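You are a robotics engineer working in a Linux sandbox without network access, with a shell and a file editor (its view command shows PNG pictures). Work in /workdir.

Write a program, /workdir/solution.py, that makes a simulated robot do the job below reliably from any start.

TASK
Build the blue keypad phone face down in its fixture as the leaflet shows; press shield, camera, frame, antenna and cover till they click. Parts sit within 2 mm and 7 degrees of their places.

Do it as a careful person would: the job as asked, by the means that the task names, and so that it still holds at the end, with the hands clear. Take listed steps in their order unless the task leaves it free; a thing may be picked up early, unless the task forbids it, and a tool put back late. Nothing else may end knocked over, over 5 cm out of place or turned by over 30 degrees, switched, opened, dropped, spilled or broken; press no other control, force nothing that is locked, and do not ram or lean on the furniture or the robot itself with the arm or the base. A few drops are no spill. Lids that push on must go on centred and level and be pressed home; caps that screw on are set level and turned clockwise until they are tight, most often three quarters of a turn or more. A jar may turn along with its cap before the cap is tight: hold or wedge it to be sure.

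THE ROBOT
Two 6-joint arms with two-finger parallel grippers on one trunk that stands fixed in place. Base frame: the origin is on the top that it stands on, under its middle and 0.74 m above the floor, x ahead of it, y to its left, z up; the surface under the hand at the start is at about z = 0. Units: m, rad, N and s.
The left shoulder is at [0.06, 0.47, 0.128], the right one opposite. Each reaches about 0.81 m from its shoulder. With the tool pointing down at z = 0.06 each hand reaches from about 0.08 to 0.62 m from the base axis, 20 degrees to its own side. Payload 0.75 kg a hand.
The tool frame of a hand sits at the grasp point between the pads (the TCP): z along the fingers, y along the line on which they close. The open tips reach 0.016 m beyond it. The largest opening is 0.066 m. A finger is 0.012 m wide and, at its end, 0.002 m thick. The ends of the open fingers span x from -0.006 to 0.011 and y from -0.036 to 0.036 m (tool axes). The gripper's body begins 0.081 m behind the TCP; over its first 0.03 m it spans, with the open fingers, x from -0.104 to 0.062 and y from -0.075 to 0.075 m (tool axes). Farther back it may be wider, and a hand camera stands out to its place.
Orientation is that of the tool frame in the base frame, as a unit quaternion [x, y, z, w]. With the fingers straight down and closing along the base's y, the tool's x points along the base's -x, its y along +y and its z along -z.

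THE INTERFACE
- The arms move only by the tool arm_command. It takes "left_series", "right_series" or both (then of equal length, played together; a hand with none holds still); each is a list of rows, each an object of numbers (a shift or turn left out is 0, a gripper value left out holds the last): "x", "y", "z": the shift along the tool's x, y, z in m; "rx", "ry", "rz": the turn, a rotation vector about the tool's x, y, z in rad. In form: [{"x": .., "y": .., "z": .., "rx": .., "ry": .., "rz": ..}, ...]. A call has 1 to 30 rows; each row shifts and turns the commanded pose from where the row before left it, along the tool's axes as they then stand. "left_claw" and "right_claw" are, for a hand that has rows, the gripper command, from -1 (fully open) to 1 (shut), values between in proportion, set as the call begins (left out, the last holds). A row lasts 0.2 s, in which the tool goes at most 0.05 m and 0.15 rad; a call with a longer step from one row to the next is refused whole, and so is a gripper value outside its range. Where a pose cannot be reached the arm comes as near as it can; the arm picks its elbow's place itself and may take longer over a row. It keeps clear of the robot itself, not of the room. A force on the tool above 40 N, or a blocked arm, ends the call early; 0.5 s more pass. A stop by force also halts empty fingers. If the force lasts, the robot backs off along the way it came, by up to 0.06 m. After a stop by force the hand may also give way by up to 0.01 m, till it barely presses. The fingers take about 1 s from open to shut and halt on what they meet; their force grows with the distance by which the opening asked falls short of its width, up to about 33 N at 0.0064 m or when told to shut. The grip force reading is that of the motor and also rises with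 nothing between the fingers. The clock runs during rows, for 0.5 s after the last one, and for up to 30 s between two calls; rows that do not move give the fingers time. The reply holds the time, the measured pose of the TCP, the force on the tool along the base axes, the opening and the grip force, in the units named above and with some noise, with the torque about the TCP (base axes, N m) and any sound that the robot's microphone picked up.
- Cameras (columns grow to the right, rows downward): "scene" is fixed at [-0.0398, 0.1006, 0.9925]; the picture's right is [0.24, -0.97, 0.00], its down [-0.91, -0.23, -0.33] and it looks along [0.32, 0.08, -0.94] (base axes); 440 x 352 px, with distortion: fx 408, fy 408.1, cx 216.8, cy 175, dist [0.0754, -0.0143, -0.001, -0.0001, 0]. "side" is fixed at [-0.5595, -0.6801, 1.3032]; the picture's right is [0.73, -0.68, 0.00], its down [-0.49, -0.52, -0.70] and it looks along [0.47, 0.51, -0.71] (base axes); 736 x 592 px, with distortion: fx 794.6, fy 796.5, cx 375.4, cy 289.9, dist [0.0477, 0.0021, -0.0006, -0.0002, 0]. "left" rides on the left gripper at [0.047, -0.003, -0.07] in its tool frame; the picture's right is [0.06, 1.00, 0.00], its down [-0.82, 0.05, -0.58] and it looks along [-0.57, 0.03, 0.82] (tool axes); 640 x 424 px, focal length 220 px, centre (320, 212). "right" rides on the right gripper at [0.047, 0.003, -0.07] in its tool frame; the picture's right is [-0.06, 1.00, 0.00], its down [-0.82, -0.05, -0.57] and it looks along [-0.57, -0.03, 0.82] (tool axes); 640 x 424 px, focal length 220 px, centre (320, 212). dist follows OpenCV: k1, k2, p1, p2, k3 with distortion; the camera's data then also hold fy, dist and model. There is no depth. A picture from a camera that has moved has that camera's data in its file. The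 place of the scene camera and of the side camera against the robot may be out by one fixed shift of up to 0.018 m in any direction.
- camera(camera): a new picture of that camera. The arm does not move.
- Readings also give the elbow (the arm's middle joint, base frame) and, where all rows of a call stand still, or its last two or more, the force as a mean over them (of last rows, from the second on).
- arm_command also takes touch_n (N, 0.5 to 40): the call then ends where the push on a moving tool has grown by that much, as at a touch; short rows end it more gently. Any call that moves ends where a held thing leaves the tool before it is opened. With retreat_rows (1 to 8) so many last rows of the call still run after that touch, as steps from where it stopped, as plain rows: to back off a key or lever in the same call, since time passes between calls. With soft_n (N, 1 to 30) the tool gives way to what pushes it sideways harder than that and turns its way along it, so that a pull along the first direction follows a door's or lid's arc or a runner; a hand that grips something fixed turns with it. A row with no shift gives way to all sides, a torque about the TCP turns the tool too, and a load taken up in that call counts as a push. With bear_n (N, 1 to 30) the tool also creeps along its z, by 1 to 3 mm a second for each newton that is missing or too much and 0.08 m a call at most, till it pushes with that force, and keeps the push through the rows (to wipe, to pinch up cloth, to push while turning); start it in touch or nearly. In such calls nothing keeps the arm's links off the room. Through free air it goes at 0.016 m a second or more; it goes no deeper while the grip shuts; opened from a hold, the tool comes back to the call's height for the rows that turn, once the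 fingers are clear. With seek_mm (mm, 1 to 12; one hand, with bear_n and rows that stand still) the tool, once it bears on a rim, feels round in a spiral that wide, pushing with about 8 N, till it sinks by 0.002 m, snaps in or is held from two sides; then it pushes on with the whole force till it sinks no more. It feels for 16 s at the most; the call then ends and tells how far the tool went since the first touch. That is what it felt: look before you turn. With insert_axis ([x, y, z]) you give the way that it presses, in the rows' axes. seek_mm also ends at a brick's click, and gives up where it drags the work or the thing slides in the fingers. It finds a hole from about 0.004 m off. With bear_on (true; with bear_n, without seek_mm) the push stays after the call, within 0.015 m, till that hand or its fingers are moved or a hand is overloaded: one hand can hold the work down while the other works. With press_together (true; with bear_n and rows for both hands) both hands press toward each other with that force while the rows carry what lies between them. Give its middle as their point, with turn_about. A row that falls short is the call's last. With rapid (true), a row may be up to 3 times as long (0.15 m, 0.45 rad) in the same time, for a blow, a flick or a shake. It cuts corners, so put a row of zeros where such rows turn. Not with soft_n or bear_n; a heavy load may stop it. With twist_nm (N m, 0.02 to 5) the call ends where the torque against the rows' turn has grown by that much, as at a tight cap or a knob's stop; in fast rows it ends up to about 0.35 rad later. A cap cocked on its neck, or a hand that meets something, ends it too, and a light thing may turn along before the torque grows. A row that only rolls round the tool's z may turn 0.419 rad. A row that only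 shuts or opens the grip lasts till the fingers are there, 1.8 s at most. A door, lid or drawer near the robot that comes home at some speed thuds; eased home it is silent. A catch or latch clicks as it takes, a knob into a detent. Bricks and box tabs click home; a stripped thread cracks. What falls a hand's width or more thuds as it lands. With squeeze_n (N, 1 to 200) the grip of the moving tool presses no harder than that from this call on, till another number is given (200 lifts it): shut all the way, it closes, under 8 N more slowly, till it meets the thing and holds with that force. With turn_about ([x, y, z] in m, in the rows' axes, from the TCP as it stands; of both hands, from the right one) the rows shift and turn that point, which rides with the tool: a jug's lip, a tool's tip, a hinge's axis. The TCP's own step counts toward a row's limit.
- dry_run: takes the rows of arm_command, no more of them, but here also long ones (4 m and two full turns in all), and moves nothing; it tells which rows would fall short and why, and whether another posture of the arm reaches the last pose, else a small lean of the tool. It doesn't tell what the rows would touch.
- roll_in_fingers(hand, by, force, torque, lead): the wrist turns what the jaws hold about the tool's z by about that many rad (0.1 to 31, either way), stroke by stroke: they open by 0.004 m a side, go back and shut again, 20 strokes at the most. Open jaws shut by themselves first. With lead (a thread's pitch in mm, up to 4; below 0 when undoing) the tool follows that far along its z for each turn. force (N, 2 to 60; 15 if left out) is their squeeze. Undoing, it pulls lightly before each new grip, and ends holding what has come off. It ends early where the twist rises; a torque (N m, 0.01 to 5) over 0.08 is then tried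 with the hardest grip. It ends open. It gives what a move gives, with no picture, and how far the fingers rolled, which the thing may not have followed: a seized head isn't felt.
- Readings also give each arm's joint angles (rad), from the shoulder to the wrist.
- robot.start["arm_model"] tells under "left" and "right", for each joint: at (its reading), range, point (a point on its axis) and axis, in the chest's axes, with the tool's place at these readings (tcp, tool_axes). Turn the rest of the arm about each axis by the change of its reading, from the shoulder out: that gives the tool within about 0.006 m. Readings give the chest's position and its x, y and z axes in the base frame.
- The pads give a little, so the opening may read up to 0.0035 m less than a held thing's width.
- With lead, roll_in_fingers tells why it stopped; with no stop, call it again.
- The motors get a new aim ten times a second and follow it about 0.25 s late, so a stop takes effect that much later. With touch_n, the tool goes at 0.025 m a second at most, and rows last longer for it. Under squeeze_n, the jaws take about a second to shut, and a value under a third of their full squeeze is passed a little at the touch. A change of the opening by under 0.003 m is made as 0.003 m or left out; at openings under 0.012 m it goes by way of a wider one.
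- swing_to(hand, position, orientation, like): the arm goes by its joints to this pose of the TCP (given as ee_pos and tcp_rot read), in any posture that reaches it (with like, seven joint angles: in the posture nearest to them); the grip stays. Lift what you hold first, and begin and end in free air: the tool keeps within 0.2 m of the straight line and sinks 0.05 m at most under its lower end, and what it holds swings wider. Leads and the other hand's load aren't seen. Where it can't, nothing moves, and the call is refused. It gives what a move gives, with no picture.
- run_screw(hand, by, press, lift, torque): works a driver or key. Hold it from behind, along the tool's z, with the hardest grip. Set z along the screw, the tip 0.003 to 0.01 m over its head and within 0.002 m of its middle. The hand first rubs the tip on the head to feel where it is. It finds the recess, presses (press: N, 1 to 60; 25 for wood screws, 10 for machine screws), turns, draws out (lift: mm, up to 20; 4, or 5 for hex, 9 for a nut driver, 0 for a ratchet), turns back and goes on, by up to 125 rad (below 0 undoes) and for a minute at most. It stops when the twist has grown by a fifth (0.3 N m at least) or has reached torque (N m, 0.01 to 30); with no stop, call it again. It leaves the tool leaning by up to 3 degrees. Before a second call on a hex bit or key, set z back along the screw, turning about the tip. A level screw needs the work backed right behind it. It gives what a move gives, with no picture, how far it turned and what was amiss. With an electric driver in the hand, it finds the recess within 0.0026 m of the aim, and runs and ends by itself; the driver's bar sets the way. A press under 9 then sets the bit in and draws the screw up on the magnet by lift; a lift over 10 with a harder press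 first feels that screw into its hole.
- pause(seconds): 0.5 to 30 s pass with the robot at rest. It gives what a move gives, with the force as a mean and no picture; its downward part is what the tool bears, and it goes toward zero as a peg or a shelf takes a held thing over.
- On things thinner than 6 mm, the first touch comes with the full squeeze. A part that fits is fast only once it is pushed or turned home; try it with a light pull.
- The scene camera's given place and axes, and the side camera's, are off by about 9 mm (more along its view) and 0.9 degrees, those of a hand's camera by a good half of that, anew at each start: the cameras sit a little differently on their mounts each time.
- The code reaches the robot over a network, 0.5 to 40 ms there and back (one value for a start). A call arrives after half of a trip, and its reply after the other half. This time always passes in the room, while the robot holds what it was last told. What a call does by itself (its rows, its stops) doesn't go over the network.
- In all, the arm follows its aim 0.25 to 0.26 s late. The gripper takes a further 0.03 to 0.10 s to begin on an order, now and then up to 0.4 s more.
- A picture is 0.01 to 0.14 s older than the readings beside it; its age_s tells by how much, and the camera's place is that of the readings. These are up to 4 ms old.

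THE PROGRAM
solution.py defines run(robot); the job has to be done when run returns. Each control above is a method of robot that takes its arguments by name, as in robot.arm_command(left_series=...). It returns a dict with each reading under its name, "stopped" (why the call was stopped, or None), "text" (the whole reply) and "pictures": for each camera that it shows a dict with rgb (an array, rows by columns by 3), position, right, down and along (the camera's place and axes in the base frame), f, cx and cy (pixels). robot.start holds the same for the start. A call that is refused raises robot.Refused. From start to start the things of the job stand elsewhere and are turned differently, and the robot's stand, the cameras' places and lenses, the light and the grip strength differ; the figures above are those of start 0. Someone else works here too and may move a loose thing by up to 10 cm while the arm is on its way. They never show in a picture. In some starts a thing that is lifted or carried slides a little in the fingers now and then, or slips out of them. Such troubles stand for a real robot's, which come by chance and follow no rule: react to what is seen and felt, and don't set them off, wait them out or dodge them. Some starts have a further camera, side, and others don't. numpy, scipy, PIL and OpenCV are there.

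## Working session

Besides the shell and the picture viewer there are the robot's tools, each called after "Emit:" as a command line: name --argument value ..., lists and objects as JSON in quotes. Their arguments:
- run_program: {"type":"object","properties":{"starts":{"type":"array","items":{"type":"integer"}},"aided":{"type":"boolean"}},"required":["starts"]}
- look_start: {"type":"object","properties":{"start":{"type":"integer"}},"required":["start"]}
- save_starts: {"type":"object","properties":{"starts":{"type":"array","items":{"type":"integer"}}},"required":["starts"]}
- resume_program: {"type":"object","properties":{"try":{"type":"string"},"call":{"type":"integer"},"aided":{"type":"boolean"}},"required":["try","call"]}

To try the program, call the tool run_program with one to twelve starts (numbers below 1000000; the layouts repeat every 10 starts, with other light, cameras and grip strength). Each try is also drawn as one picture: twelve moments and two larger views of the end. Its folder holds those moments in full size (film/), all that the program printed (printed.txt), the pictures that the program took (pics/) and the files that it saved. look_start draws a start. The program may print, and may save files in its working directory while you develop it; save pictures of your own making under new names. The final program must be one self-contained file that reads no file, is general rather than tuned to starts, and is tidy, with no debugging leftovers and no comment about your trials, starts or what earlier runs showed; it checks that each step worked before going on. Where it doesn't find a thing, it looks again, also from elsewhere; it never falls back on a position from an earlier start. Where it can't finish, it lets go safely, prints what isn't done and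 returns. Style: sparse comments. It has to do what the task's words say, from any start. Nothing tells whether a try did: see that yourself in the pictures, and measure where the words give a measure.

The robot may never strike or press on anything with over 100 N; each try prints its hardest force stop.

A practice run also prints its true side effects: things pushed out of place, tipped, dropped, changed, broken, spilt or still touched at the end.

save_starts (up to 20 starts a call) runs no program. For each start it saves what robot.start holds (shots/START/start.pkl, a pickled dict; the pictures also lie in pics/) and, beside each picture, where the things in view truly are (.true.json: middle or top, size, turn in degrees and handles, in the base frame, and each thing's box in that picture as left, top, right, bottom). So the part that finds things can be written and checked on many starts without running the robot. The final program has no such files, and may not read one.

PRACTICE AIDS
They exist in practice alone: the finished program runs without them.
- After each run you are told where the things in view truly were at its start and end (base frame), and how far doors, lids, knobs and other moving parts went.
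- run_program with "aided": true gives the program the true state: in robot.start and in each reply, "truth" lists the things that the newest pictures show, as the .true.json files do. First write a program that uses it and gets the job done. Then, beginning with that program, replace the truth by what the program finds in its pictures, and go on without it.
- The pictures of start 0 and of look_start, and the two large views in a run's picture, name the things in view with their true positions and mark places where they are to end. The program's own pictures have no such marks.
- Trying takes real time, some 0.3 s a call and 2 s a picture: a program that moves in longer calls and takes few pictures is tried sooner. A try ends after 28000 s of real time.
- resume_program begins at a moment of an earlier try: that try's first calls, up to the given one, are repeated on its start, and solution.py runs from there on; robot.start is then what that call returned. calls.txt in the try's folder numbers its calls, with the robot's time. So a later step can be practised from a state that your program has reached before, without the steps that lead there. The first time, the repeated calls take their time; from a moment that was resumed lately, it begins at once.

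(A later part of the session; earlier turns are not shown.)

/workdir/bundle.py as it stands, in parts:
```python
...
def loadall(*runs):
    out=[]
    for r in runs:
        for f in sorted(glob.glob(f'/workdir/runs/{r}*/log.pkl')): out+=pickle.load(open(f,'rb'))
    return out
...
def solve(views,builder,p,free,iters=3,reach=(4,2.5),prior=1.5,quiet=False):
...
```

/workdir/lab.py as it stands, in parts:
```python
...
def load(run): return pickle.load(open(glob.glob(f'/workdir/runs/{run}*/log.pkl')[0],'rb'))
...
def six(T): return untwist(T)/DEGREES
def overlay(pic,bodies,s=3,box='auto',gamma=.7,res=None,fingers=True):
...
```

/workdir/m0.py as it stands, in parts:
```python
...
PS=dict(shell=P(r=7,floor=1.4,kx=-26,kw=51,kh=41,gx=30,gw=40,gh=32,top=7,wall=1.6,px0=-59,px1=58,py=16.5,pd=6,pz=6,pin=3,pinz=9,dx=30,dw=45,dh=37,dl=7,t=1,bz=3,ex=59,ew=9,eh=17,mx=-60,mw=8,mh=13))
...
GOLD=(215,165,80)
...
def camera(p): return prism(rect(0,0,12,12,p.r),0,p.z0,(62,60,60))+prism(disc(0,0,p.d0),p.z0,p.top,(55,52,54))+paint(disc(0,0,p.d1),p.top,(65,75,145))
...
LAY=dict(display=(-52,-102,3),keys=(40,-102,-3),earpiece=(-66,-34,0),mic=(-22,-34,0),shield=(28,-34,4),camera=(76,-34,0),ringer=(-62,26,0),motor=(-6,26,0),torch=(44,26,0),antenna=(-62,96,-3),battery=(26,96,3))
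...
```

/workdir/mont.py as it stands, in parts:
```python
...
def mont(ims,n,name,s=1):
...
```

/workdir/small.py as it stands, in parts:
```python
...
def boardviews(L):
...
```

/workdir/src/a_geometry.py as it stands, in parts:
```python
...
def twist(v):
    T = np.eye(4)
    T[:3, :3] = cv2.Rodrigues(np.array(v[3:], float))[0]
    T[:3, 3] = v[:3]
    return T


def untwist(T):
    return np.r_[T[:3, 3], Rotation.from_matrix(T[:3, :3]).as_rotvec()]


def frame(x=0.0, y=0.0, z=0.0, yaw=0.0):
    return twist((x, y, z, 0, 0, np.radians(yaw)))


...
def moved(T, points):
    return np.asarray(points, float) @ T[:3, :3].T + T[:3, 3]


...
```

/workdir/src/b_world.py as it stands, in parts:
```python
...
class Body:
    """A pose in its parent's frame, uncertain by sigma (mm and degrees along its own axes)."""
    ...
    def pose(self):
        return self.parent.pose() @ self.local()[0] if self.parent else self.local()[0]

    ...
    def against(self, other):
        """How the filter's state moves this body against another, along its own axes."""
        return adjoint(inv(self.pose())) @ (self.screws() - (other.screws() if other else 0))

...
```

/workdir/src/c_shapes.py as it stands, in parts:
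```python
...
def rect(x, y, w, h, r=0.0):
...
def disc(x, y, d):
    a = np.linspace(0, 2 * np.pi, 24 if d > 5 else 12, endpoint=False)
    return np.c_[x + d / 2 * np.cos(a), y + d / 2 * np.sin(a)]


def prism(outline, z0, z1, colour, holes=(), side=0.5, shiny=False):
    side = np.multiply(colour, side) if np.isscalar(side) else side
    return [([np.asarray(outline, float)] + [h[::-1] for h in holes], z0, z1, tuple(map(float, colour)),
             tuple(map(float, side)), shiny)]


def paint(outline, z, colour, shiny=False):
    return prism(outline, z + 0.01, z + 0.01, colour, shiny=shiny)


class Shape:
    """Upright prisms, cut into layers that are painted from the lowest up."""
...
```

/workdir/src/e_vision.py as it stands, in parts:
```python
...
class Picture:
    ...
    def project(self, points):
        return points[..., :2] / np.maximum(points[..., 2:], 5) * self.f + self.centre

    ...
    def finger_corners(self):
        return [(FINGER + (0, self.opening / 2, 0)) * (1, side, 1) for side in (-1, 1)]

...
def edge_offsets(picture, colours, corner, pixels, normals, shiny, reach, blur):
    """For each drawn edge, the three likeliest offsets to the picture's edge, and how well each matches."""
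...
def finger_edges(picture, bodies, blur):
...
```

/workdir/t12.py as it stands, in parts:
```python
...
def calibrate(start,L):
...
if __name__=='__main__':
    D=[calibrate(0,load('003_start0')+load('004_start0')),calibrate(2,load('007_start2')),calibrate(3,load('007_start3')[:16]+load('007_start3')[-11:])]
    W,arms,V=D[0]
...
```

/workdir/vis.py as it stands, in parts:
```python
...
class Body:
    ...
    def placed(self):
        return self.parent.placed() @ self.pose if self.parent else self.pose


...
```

View /workdir/v/a.png

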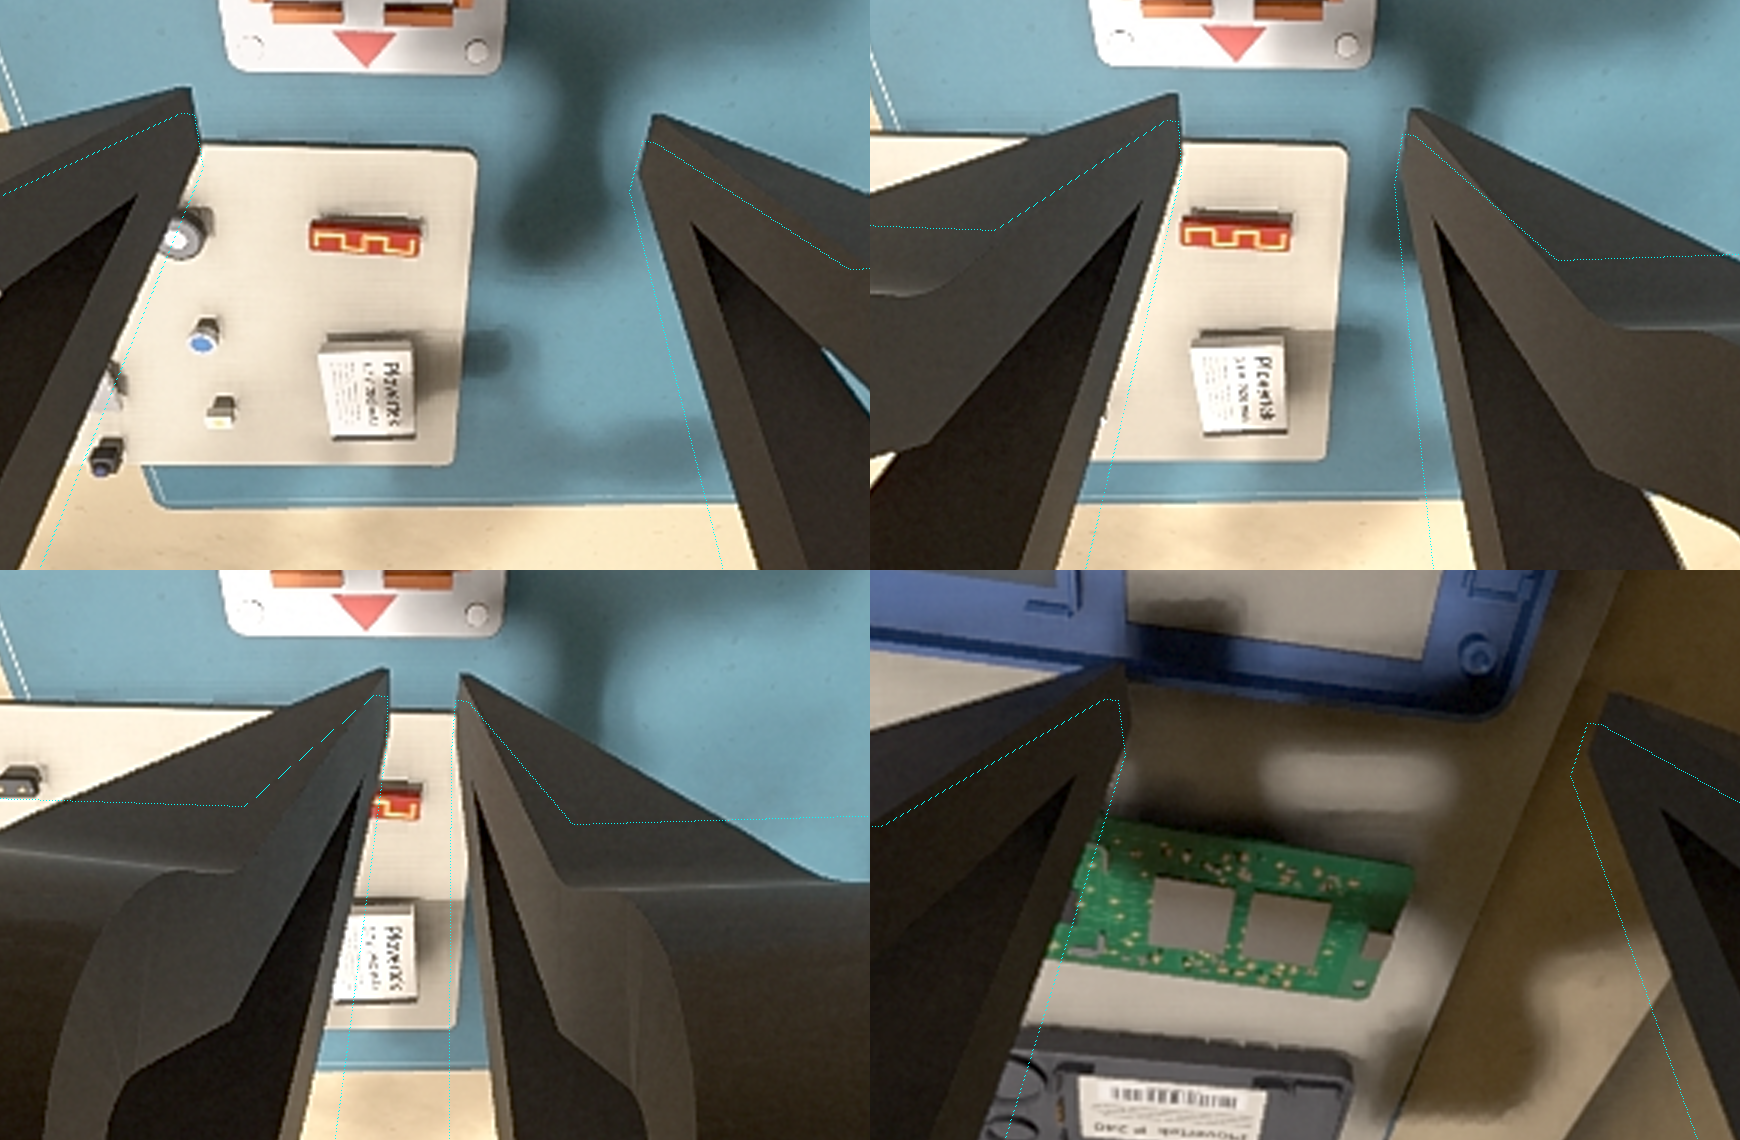

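```bash
cd /workdir && cat > t13.py <<'E'
from t12 import *
D=[calibrate(0,load('003_start0')+load('004_start0')),calibrate(2,load('007_start2')),calibrate(3,load('007_start3')[:16]+load('007_start3')[-11:])]
V=[(0,p) for p in D[0][2][29:38]+D[0][2][:29:4]]+[(1,p) for p in D[1][2][::2]]+[(2,p) for p in D[2][2][::2]]
def setf(x):
    lab.FINGER[:]=[(x[0],x[1],-15),(x[2],x[3],x[4]),(x[2],x[5],x[4]),(x[6],x[5],x[4]),(x[7],x[8],-25)]
x=np.r_[12,18,7,2,16,0,-2,-10,2,np.zeros(18)];C0=[d[1]['left'].camera.state.copy() for d in D]
Ls=[]
for d in D:
    A=d[1]['left'];G=A.camera.against(A.tool);Ls.append(np.linalg.cholesky(G@d[0].P@G.T))
def apply(x):
    setf(x)
    for k,d in enumerate(D): d[1]['left'].camera.state=C0[k]@twist(Ls[k]@x[9+6*k:15+6*k])
def pts(p):
    out=[]
    for corners in p.finger_corners():
        corners=moved(inv(p.arm.camera.state),corners)
        for a,b,sh in((1,0,(0.03,0.8,30)),(1,2,(0.5,0.5,1)),(2,3,(0.15,0.85,5)),(3,4,(0.05,0.8,30))):
            out.append(corners[a]+np.linspace(*sh)[:,None]*(corners[b]-corners[a]))
    return p.project(np.vstack(out))
for reach in(20,12,8,4,3,2.5,2.5):
    apply(x);M=[]
    for k,p in V:
        blur=.65 if reach<=5 else reach/7
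        col,c,px,n,s,_,_=finger_edges(p,[p.arm.tool],blur);o,q=edge_offsets(p,col,c,px,n,s,reach,blur);M.append((px,n,o[:,0],q[:,0]))
    def res(x):
        apply(x)
        return np.concatenate([(((pts(p)-px)*n).sum(1)-o)*(q>.8)/(.15*reach)*(1 if i<9 else .3) for i,((k,p),(px,n,o,q)) in enumerate(zip(V,M))]+[x[9:],[(x[4]-16)/1.,(x[3]-2)/1]])
    r=least_squares(res,x,loss='soft_l1');x=r.x;print(reach,x[:9],np.median(np.abs(r.fun[r.fun!=0])))
apply(x);print(lab.FINGER,x[9:].reshape(3,6),np.sqrt(np.diag(inv(r.jac.T@r.jac)))[:9])
for k,d in enumerate(D): print(six(inv(C0[k])@d[1]['left'].camera.state))
mont([overlay(V[i][1],[],3,(170,140,460,330)) for i in(0,2,4,7,18,40)],2,'a')
E
python t13.py
```

```text
0 67 [0.06 0.05 0.08 0.02 0.02 0.01 0.73] [  7.34   4.6   -2.1   -5.01 -33.98 -41.58] [ 3.61 -0.98 -2.07 -0.02  0.25 -0.36] [-4.75 -1.4  -2.72  0.15 -0.31  0.39] [0.54 0.69 0.95 0.08 0.34 0.48] [309.74 170.42   8.11  -0.14  -0.   -89.98]
2 38 [0.22 0.38 0.2  0.04 0.05 0.05 0.71] [ -3.39   4.64   1.62 -15.67  40.   102.07] [-5.86 -3.07  3.46 -0.15 -0.2   0.13] [ 4.36  0.1  -1.52  0.15 -0.34 -0.59] [0.49 0.37 0.5  0.05 0.34 0.48] [309.85 170.35   7.62   0.12  -0.04 -90.02]
3 27 [0.2  0.29 0.17 0.06 0.06 0.06 0.72] [-5.2  -5.26  9.22 10.55  5.69 34.7 ] [-0.14 -3.38 -2.43  0.39 -0.32  0.21] [ 2.75  0.21  0.07 -0.   -0.01 -0.17] [0.55 0.4  0.53 0.06 0.34 0.48] [309.49 170.21   7.49   0.07  -0.07 -90.06]
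20 [ 15.6   12.38   8.37   1.95  16.46  -0.13  -1.67 -14.4    3.44] 0.090085019189028
12 [ 15.05  13.98   8.62   1.17  15.78  -0.1   -1.43 -16.35   4.24] 0.06971129262107897
8 [ 15.19  13.99   8.49   1.1   15.7   -0.07  -1.5  -16.26   4.18] 0.0629569924700788
4 [ 14.99  14.42   8.46   1.22  15.81  -0.04  -1.52 -16.03   4.  ] 0.07392246554790535
3 [ 14.88  14.55   8.46   1.28  15.79  -0.04  -1.48 -16.07   4.02] 0.0810924904449455
2.5 [ 14.94  14.43   8.56   1.31  15.78  -0.04  -1.41 -16.21   4.07] 0.08784355344048518
2.5 [ 14.92  14.47   8.52   1.33  15.8   -0.04  -1.45 -16.23   4.09] 0.08902907713706232
[[ 14.92  14.47 -15.  ]
 [  8.52   1.33  15.8 ]
 [  8.52  -0.04  15.8 ]
 [ -1.45  -0.04  15.8 ]
 [-16.23   4.09 -25.  ]] [[ -0.08  -1.19  -3.78   3.1   -2.8    0.42]
 [ -4.64  -0.4   -0.44   0.16 -16.29   0.18]
 [ -1.87   1.51   5.31  -1.8   -5.11   0.47]] [0.17 0.3  0.11 0.09 0.53 0.02 0.11 0.25 0.07]
[-0.04 -0.82 -0.09  0.05 -0.22  0.35]
[-2.29  0.03  0.25 -0.01  0.58 -0.71]
[-1.03  0.58  0.53  0.09  0.24 -0.22]
```

View /workdir/v/a.png

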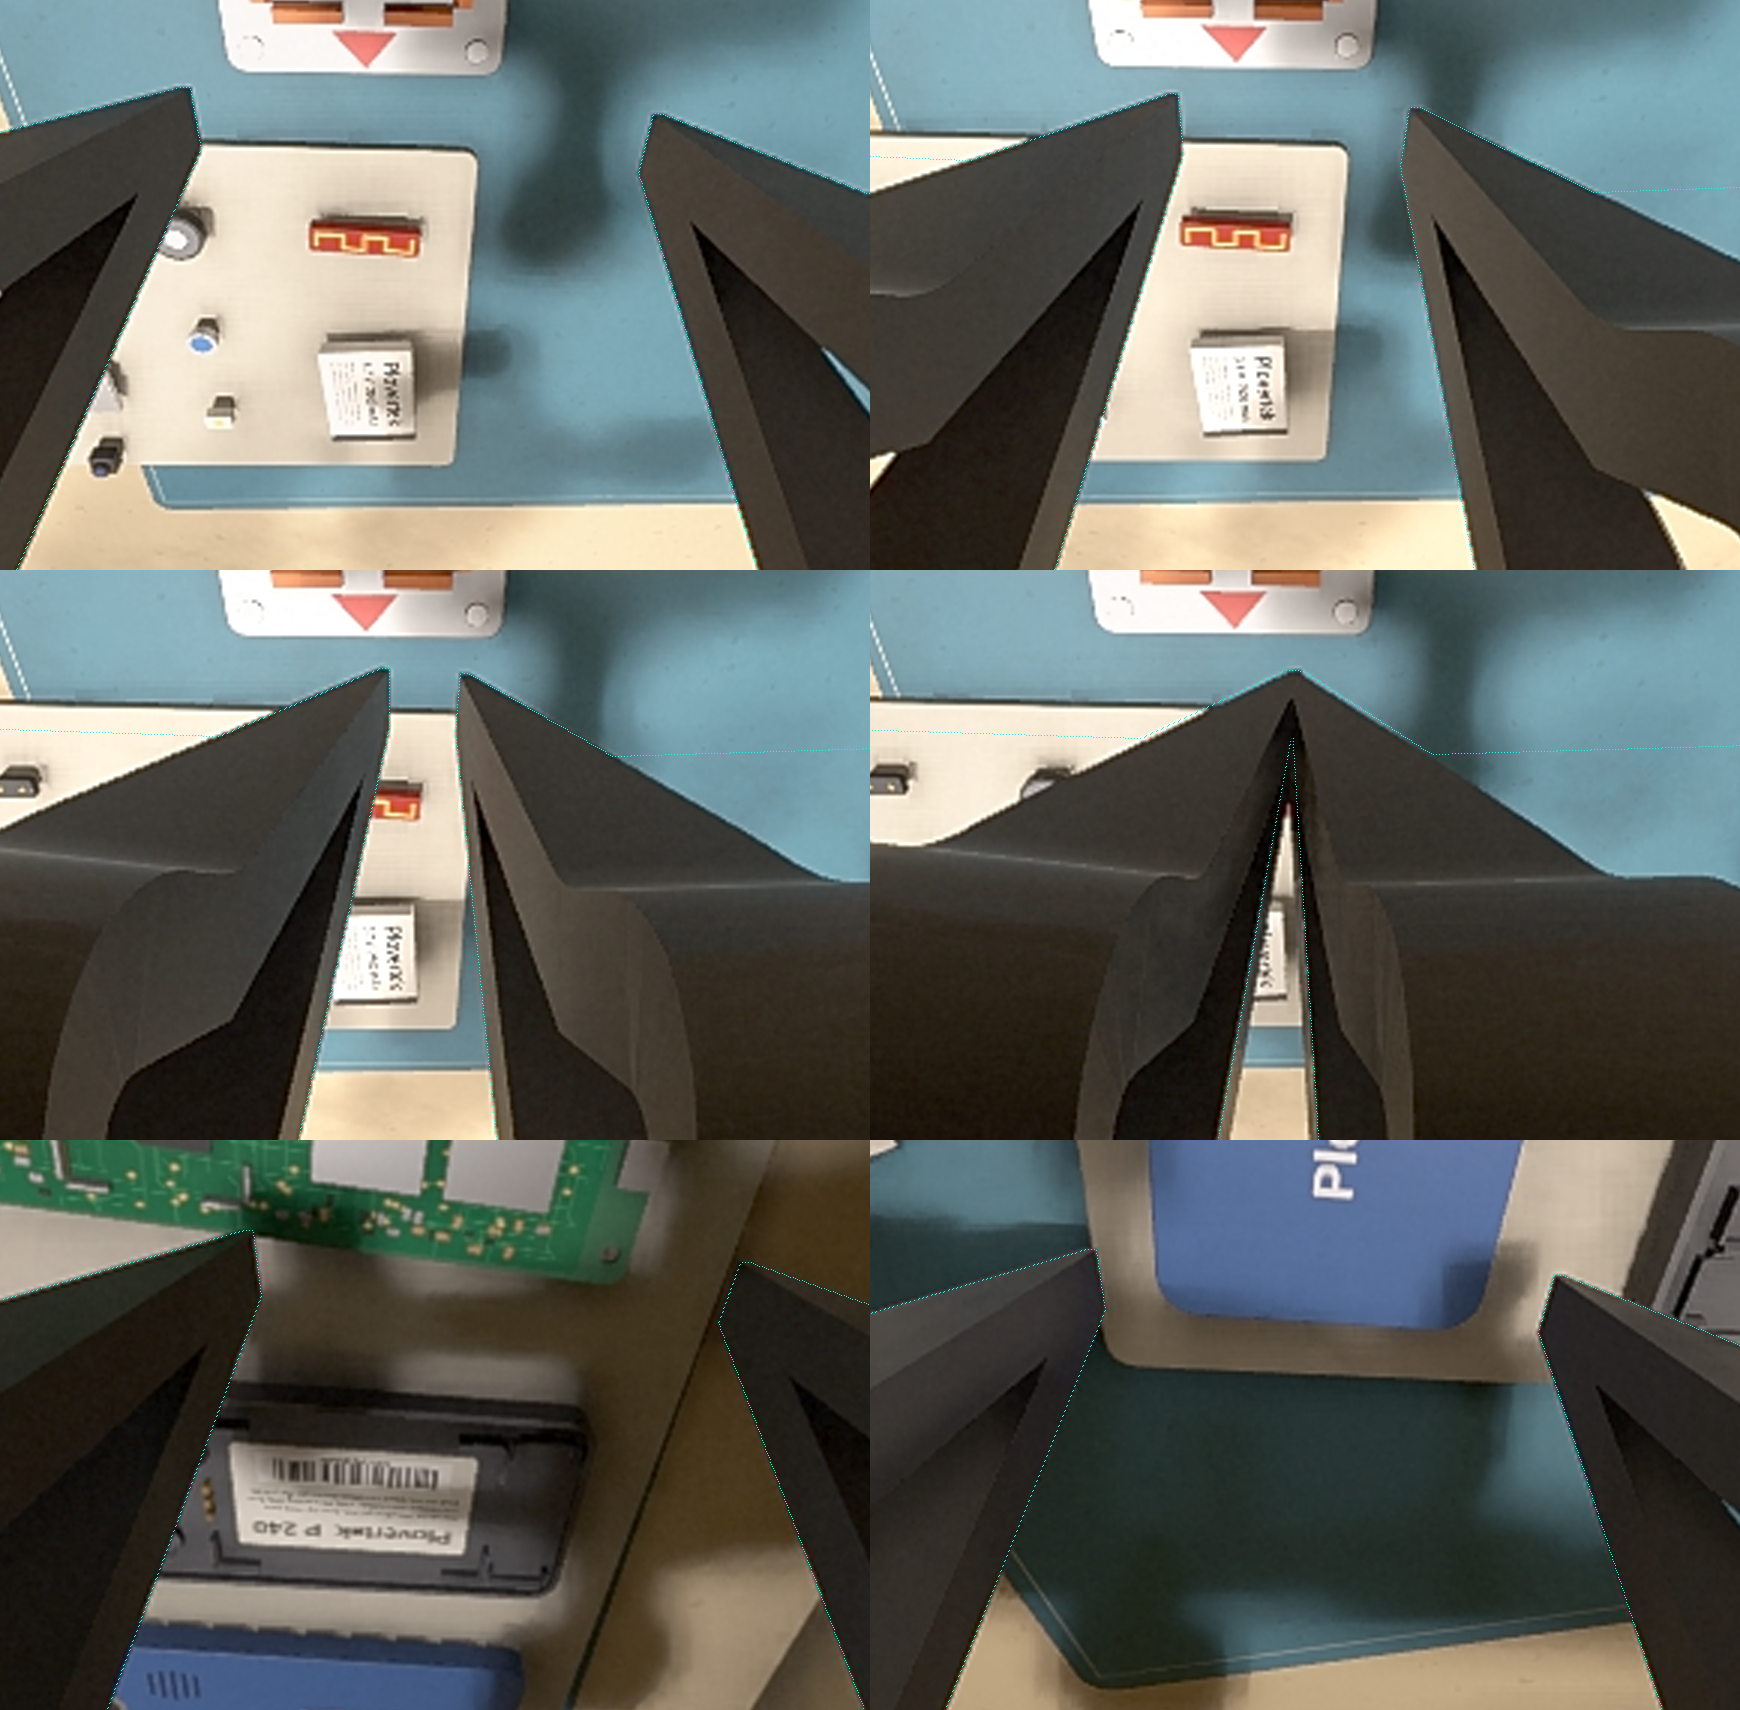

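```bash
cd /workdir && cat > t14.py <<'E'
from small import *
import pickle
L=[l for l in loadall('003_start0','006_start4','006_start7','006_start16') if l['hand']=='right']
V=boardviews(L);print(len(V),np.array([b.match for _,b,_ in V]))
V=[v for v in V if v[1].match>.45]
pickle.dump(V,open('V.pkl','wb'))
ims=[]
for n in LAY:
    c=[]
    for pic,b,bs in V:
        T=bs[n].placed();u=pic.project(T[:3,3]);e=inv(T)[:3,3]
        r=np.hypot(*bs[n].shape.low[:,:2].T).max()*220/T[2,3]
        if r<u[0]<640-r and r<u[1]<290 and not pic.hidden[int(u[1]),int(u[0])]: c.append((np.degrees(np.arccos(e[2]/np.linalg.norm(e))),T[2,3],pic,u,r))
    c=sorted([x for x in c if x[1]<150],key=lambda x:-x[0])
    for a,d,pic,u,r in (c[0],c[len(c)//4],c[len(c)//2]):
        r=int(r*1.25+9);x,y=np.int32(u);im=cv2.copyMakeBorder(u8(pic.rgb,.7),99,99,99,99,0)[y+99-r:y+99+r,x+99-r:x+99+r]
        ims.append(cv2.resize(im,(250,250),interpolation=cv2.INTER_CUBIC))
mont(ims,6,'a')
E
python t14.py
```

```text
60 [0.75 0.32 0.43 0.54 0.6  0.74 0.47 0.28 0.24 0.25 0.34 0.3  0.25 0.33 0.35 0.78 0.71 0.74 0.5  0.45 0.47 0.5  0.53 0.55 0.72 0.53 0.82 0.44 0.6  0.74 0.84 0.76 0.52 0.4  0.43 0.45 0.48 0.34 0.68
 0.32 0.25 0.29 0.62 0.74 0.78 0.76 0.52 0.46 0.51 0.58 0.42 0.54 0.34 0.31 0.72 0.41 0.67 0.37 0.83 0.41]
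```

View /workdir/v/a.png

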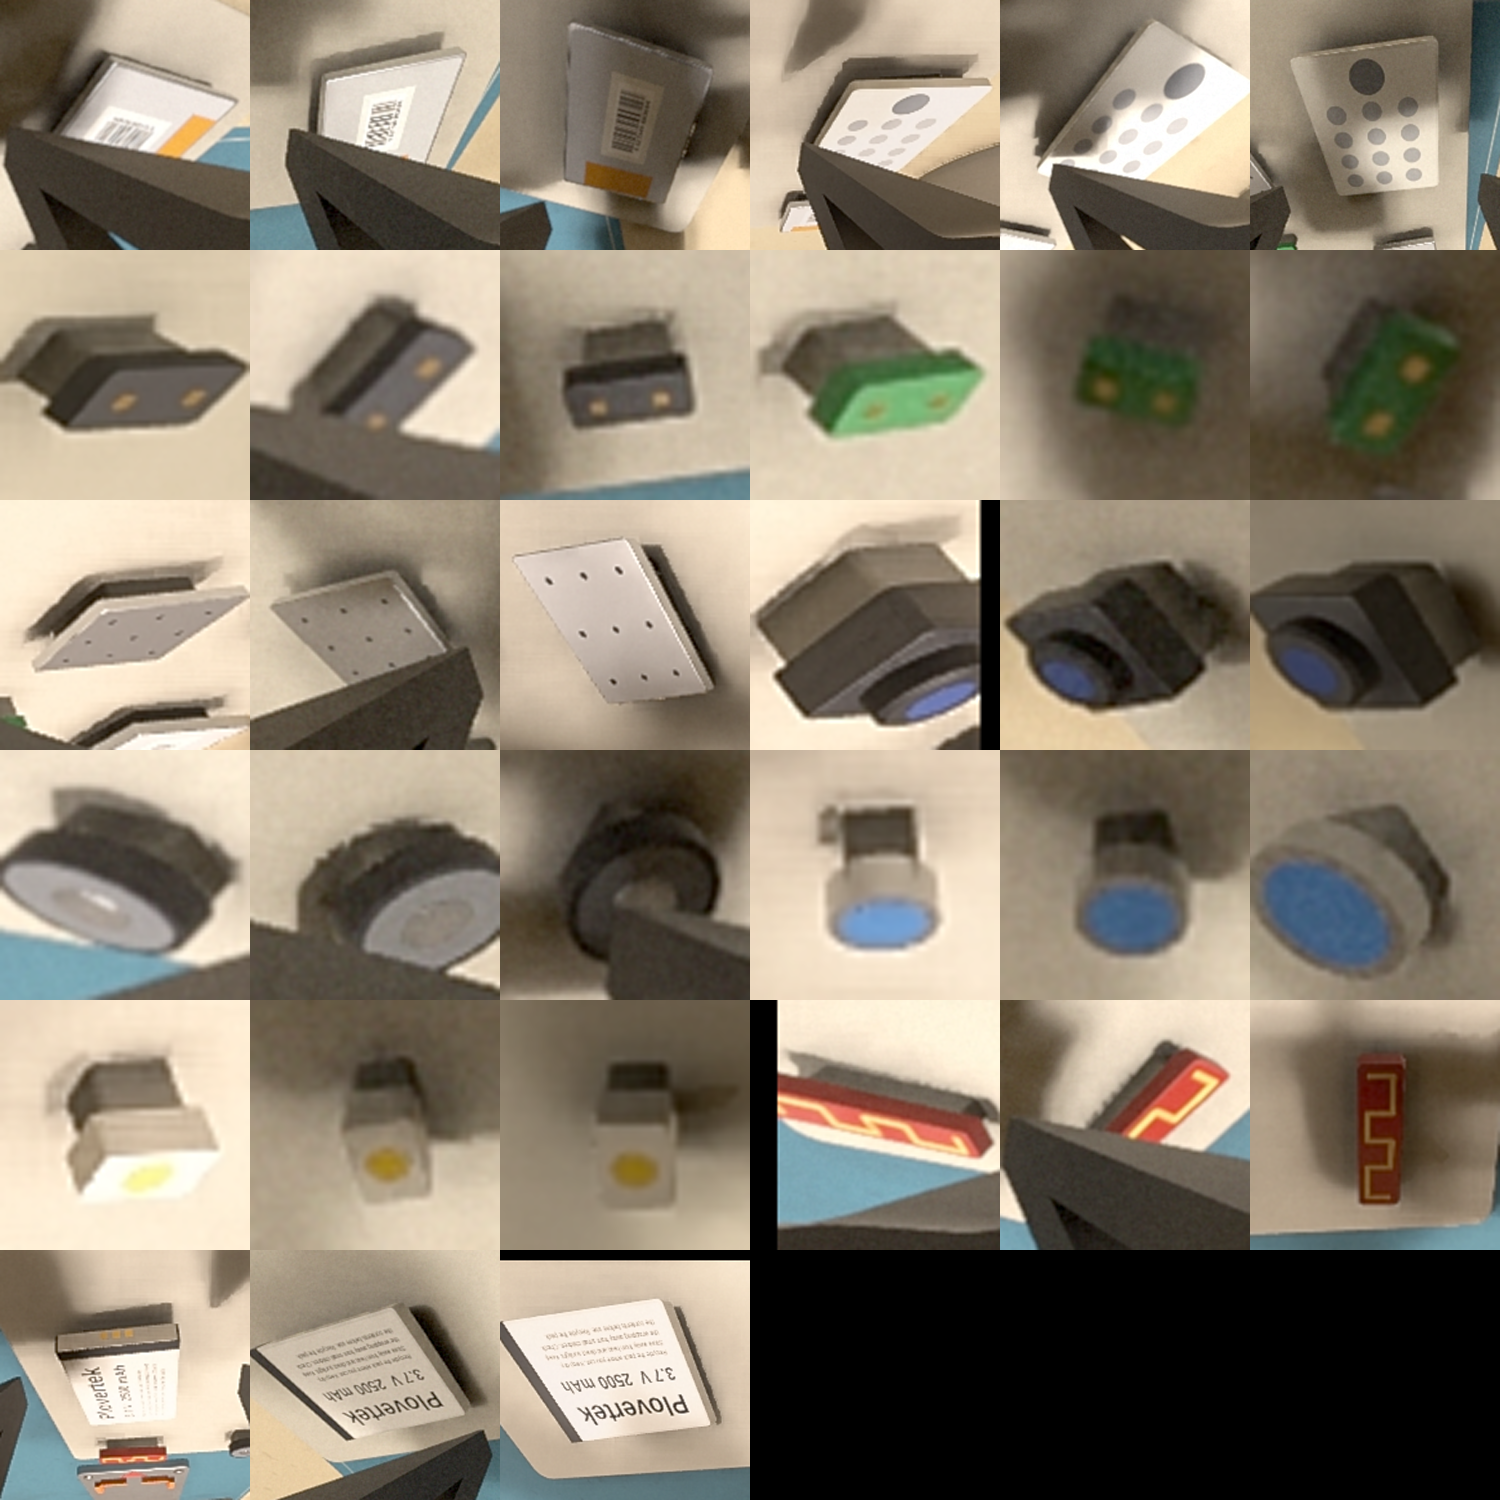

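```bash
cd /workdir && cat > m1.py <<'E'
from m0 import *
PED=(62,57,50)
def ped(p): return prism(rect(0,0,p.pw,p.ph),-p.pz,0,PED,side=1)
def display(p):
    s=prism(rect(0,0,44,36,p.r),0,p.top,(175,170,165),side=.75,shiny=True)
    return s+paint(rect(p.ox,0,p.ow,p.oh),p.top,(225,140,35))+paint(rect(p.lx,0,p.lw,p.lh),p.top,(215,205,185),shiny=True)+paint(rect(p.bx,p.by,p.bw,p.bh),p.top+.01,(125,118,105))
def keys(p):
    s=prism(rect(0,0,55,45,p.r),p.z0,p.top,(230,222,208),side=.7,shiny=True)
    s+=paint(disc(p.bx,0,p.bd),p.top,(115,112,112))
    for i in range(4):
        for j in(-1,0,1): s+=paint(disc(p.x0+i*p.dx,j*p.dy,p.d),p.top,(150,145,142))
    return s
def battery(p):
    s=prism(rect(0,0,60,40,p.r),0,p.top,(230,222,210),side=.6)
    s+=paint(rect(30-p.sw/2,0,p.sw,39.6),p.top,(70,65,62))
    return s
def shield(p):
    s=prism(rect(0,0,26,30,p.r),0,p.top,(165,155,145),side=.7,shiny=True)
    for i in(-1,0,1):
        for j in(-1,0,1): s+=paint(disc(i*p.dx,j*p.dy,p.d),p.top,(45,40,38))
    return s
def antenna(p):
    s=prism(rect(0,0,11,42,p.r),0,p.top,(165,45,35),side=.6)
    ys=[p.y0,p.y1,0,-p.y1,-p.y0]
    for k,y in enumerate(ys):
        s+=paint(rect(0,y,2*p.x+p.t,p.t),p.top,GOLD)
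        if k: s+=paint(rect(p.x*(1 if k%2 else -1),(y+ys[k-1])/2,p.t,ys[k-1]-y),p.top,GOLD)
    return s
def ringer(p): return prism(disc(0,0,20),0,p.top,(55,52,52),side=.7)+paint(disc(0,0,p.d1),p.top,(130,128,128))+paint(disc(0,0,p.d2),p.top+.01,(175,168,158),shiny=True)
def motor(p): return prism(disc(0,0,12),0,p.top,(160,150,138),side=.85,shiny=True)+paint(disc(0,0,p.d1),p.top,(70,120,185))
def torch(p): return prism(rect(0,0,8,12,p.r),0,p.top,(225,215,200),side=.65)+paint(disc(p.x,p.y,p.d1),p.top,(230,195,60))
def camera(p): return prism(rect(0,0,12,12,p.r),0,p.z0,(66,64,66),side=.6)+prism(disc(0,0,p.d0),p.z0,p.top,(62,60,62),side=.5)+paint(disc(0,0,p.d1),p.top,(65,75,145))
PS['display'].update(ox=-16.8,ow=8.5,oh=22,lx=2.5,lw=23,lh=14,bx=2.5,by=.5,bw=17,bh=7)
PS['keys'].update(z0=1,bx=19,bd=11,x0=-20,dx=9.5,dy=12.5,d=7)
PS['battery'].update(sw=4.5);PS['shield'].update(dx=8,dy=10,d=1.6);PS['antenna'].update(y0=18.2,y1=8.6,x=3,t=1.4)
PS['ringer'].update(d2=8.4);PS['camera'].update(d0=9,d1=6,z0=8)
SZ=dict(display=(44,36),keys=(55,45),earpiece=(8,16),mic=(7,12),shield=(26,30),camera=(12,12),ringer=(17,17),motor=(10,10),torch=(8,12),antenna=(11,42),battery=(60,40))
for n,(w,h) in SZ.items(): PS[n].update(pw=w-2,ph=h-3,pz=7)
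E
cat > t15.py <<'E'
import bundle,m1,pickle
from bundle import *
V=pickle.load(open('V.pkl','rb'))
B={n:(lambda p,n=n:getattr(m1,n)(p)+m1.ped(p)) for n in LAY}
FREE=dict(display='top ox ow oh lx lw lh bx by bw bh',keys='top z0 bx bd x0 dx dy d',earpiece='top gx gy gw gh r',mic='top gx gy gw gh r',shield='top dx dy d',camera='top z0 d0 d1',ringer='top d1 d2',motor='top d1',torch='top x y d1 r',antenna='top y0 y1 x t r',battery='top sw r')
for rnd in range(2):
    SS={n:Shape(B[n](PS[n])) for n in LAY}
    for pic,b,bs in V:
        for n in bs: bs[n].shape=SS[n];bs[n].sigma[:]=0;bs[n].pose=bs[n].prior=frame((*LAY[n][:2],0),LAY[n][2])
        b.prior=b.pose.copy();r=fit(pic,list(bs.values()),(4,2.5));b.match=r['agree'].mean()
    print(np.array([b.match for _,b,_ in V]))
    for n in LAY:
        vs=[]
        for pic,b,bs in V:
            T=bs[n].placed();u=pic.project(T[:3,3])
            if b.match>.55 and 10<u[0]<630 and 5<u[1]<285 and not pic.hidden[int(u[1]),int(u[0])] and np.linalg.norm(T[:3,3])<190:
                vs.append((pic,Body(Body(None,b.placed()),bs[n].prior,(.3,.3,.1,.2,.2,.7)),[]))
        print(n,end=' ');solve(vs,B[n],PS[n],FREE[n].split()+['pw','ph','pz'],iters=2,quiet=True)
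        if rnd: print('   offset',np.median([untwist(inv(b.prior)@b.pose)*[1,1,1,57,57,57] for _,b,_ in vs],0))
pickle.dump({n:dict(PS[n]) for n in PS},open('PS.pkl','wb'))
E
time python t15.py
```

```text
[0.62 0.53 0.61 0.77 0.47 0.7  0.65 0.69 0.48 0.5  0.67 0.59 0.73 0.59 0.68 0.51 0.77 0.42 0.74 0.78 0.66 0.51 0.71 0.7  0.44 0.73 0.8  0.63 0.63 0.44 0.68 0.7  0.6  0.71 0.73 0.8 ]
display match 0.635 8 top=3.83(0.07) ox=-16.79(0.07) ow=8.65(0.09) oh=21.99(0.10) lx=2.9(0.06) lw=23.37(0.08) lh=13.76(0.06) bx=2.64(0.07) by=0.51(0.05) bw=16.83(0.10) bh=6.8(0.09) pw=41.72(0.23) ph=32.96(0.15) pz=7.73(0.21)
keys match 0.796 8 top=5.18(0.05) z0=1.38(0.08) bx=19.68(0.05) bd=10.88(0.06) x0=-19.93(0.04) dx=9.56(0.02) dy=12.44(0.02) d=6.78(0.02) pw=53.23(0.12) ph=42.21(0.24) pz=6.24(0.14)
earpiece match 0.811 10 top=3.43(0.07) gx=-0.22(0.08) gy=4.02(0.08) gw=1.74(0.14) gh=1.78(0.15) r=1.48(0.14) pw=5.5(0.20) ph=13.36(0.25) pz=7.92(0.21)
mic match 0.806 10 top=3.68(0.10) gx=0.01(0.09) gy=2.99(0.08) gw=1.8(0.17) gh=1.88(0.16) r=1.48(0.21) pw=5.41(0.19) ph=8.39(0.20) pz=7.16(0.17)
shield match 0.719 12 top=2.73(0.04) dx=8.02(0.05) dy=10.07(0.06) d=1.25(0.05) pw=24.01(0.13) ph=27.14(0.15) pz=7.2(0.13)
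camera match 0.576 9 top=10.25(0.10) z0=6.82(0.08) d0=8.04(0.09) d1=5.05(0.22) pw=9.56(0.10) ph=9.39(0.11) pz=7.31(0.10)
ringer match 0.772 8 top=5.63(0.08) d1=17.05(0.06) d2=8.03(0.08) pw=14.85(0.31) ph=12.89(0.29) pz=7.1(0.20)
motor match 0.726 9 top=5.06(0.14) d1=8.98(0.11) pw=7.46(0.24) ph=7.32(0.20) pz=6.98(0.23)
torch match 0.839 9 top=5.79(0.07) x=-0.0(0.07) y=0.01(0.07) d1=5.06(0.07) r=0.95(0.12) pw=6.48(0.13) ph=8.42(0.14) pz=7.19(0.13)
antenna match 0.761 12 top=5.58(0.06) y0=18.24(0.04) y1=8.11(0.04) x=3.05(0.03) t=1.39(0.03) r=1.83(0.18) pw=9.01(0.33) ph=38.68(0.30) pz=7.23(0.16)
battery match 0.790 10 top=6.76(0.04) sw=4.75(0.03) r=1.26(0.13) pw=57.73(0.18) ph=36.77(0.20) pz=7.35(0.21)
[0.62 0.55 0.6  0.8  0.72 0.73 0.72 0.76 0.49 0.54 0.78 0.79 0.78 0.66 0.74 0.72 0.8  0.43 0.78 0.82 0.74 0.54 0.74 0.75 0.45 0.75 0.84 0.73 0.7  0.46 0.73 0.75 0.66 0.75 0.77 0.85]
display match 0.651 9 top=3.76(0.06) ox=-16.69(0.07) ow=8.65(0.09) oh=21.97(0.10) lx=2.98(0.05) lw=23.38(0.07) lh=13.75(0.05) bx=2.69(0.06) by=0.74(0.04) bw=16.81(0.10) bh=6.33(0.08) pw=41.6(0.24) ph=33.04(0.22) pz=7.93(0.20)
   offset [-0.04  0.   -0.01 -0.   -0.01 -0.08]
keys match 0.810 8 top=5.32(0.05) z0=1.53(0.08) bx=19.71(0.05) bd=10.87(0.06) x0=-19.94(0.04) dx=9.57(0.02) dy=12.44(0.02) d=6.79(0.02) pw=53.28(0.10) ph=42.12(0.22) pz=5.89(0.13)
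   offset [ 0.02  0.01  0.01 -0.03  0.02 -0.22]
earpiece match 0.821 12 top=3.34(0.07) gx=-0.22(0.07) gy=3.99(0.07) gw=1.76(0.14) gh=1.73(0.14) r=1.43(0.14) pw=5.2(0.16) ph=12.96(0.21) pz=8.31(0.15)
   offset [-0.06  0.02  0.   -0.01 -0.01 -0.03]
mic match 0.809 12 top=3.46(0.10) gx=-0.0(0.09) gy=3.0(0.07) gw=1.84(0.15) gh=1.83(0.13) r=1.38(0.13) pw=5.41(0.16) ph=8.42(0.18) pz=7.34(0.16)
   offset [-0.08  0.02  0.   -0.   -0.   -0.01]
shield match 0.709 13 top=2.68(0.04) dx=8.02(0.05) dy=10.03(0.06) d=1.16(0.05) pw=24.02(0.13) ph=27.15(0.15) pz=7.21(0.13)
   offset [-0.   -0.05 -0.01 -0.    0.    0.01]
camera match 0.775 10 top=9.93(0.07) z0=6.37(0.05) d0=7.89(0.06) d1=4.62(0.10) pw=9.49(0.10) ph=9.52(0.11) pz=7.44(0.09)
   offset [ 0.14  0.03  0.01 -0.    0.02  0.04]
ringer match 0.784 8 top=5.43(0.08) d1=16.99(0.06) d2=8.03(0.09) pw=13.67(0.30) ph=13.07(0.37) pz=7.06(0.24)
   offset [-0.08  0.09  0.01 -0.01 -0.    0.03]
motor match 0.711 11 top=4.89(0.11) d1=9.01(0.10) pw=7.56(0.17) ph=7.34(0.23) pz=7.2(0.22)
   offset [-0.02  0.05  0.   -0.   -0.    0.01]
torch match 0.842 9 top=5.68(0.07) x=-0.02(0.07) y=-0.01(0.07) d1=5.05(0.07) r=1.02(0.12) pw=6.46(0.12) ph=8.47(0.14) pz=7.18(0.12)
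   offset [ 0.02  0.03  0.    0.01 -0.   -0.05]
antenna match 0.763 13 top=5.37(0.06) y0=18.19(0.04) y1=8.1(0.04) x=3.04(0.03) t=1.38(0.03) r=1.72(0.13) pw=8.81(0.25) ph=38.49(0.32) pz=7.59(0.19)
   offset [-0.04  0.12  0.02 -0.02 -0.01  0.02]
battery match 0.776 11 top=6.62(0.05) sw=4.75(0.03) r=1.4(0.14) pw=57.76(0.11) ph=36.56(0.20) pz=7.31(0.15)
   offset [ 0.    0.02 -0.01  0.02 -0.1   0.04]
real	0m34.989s
user	0m34.217s
sys	0m0.356s
```

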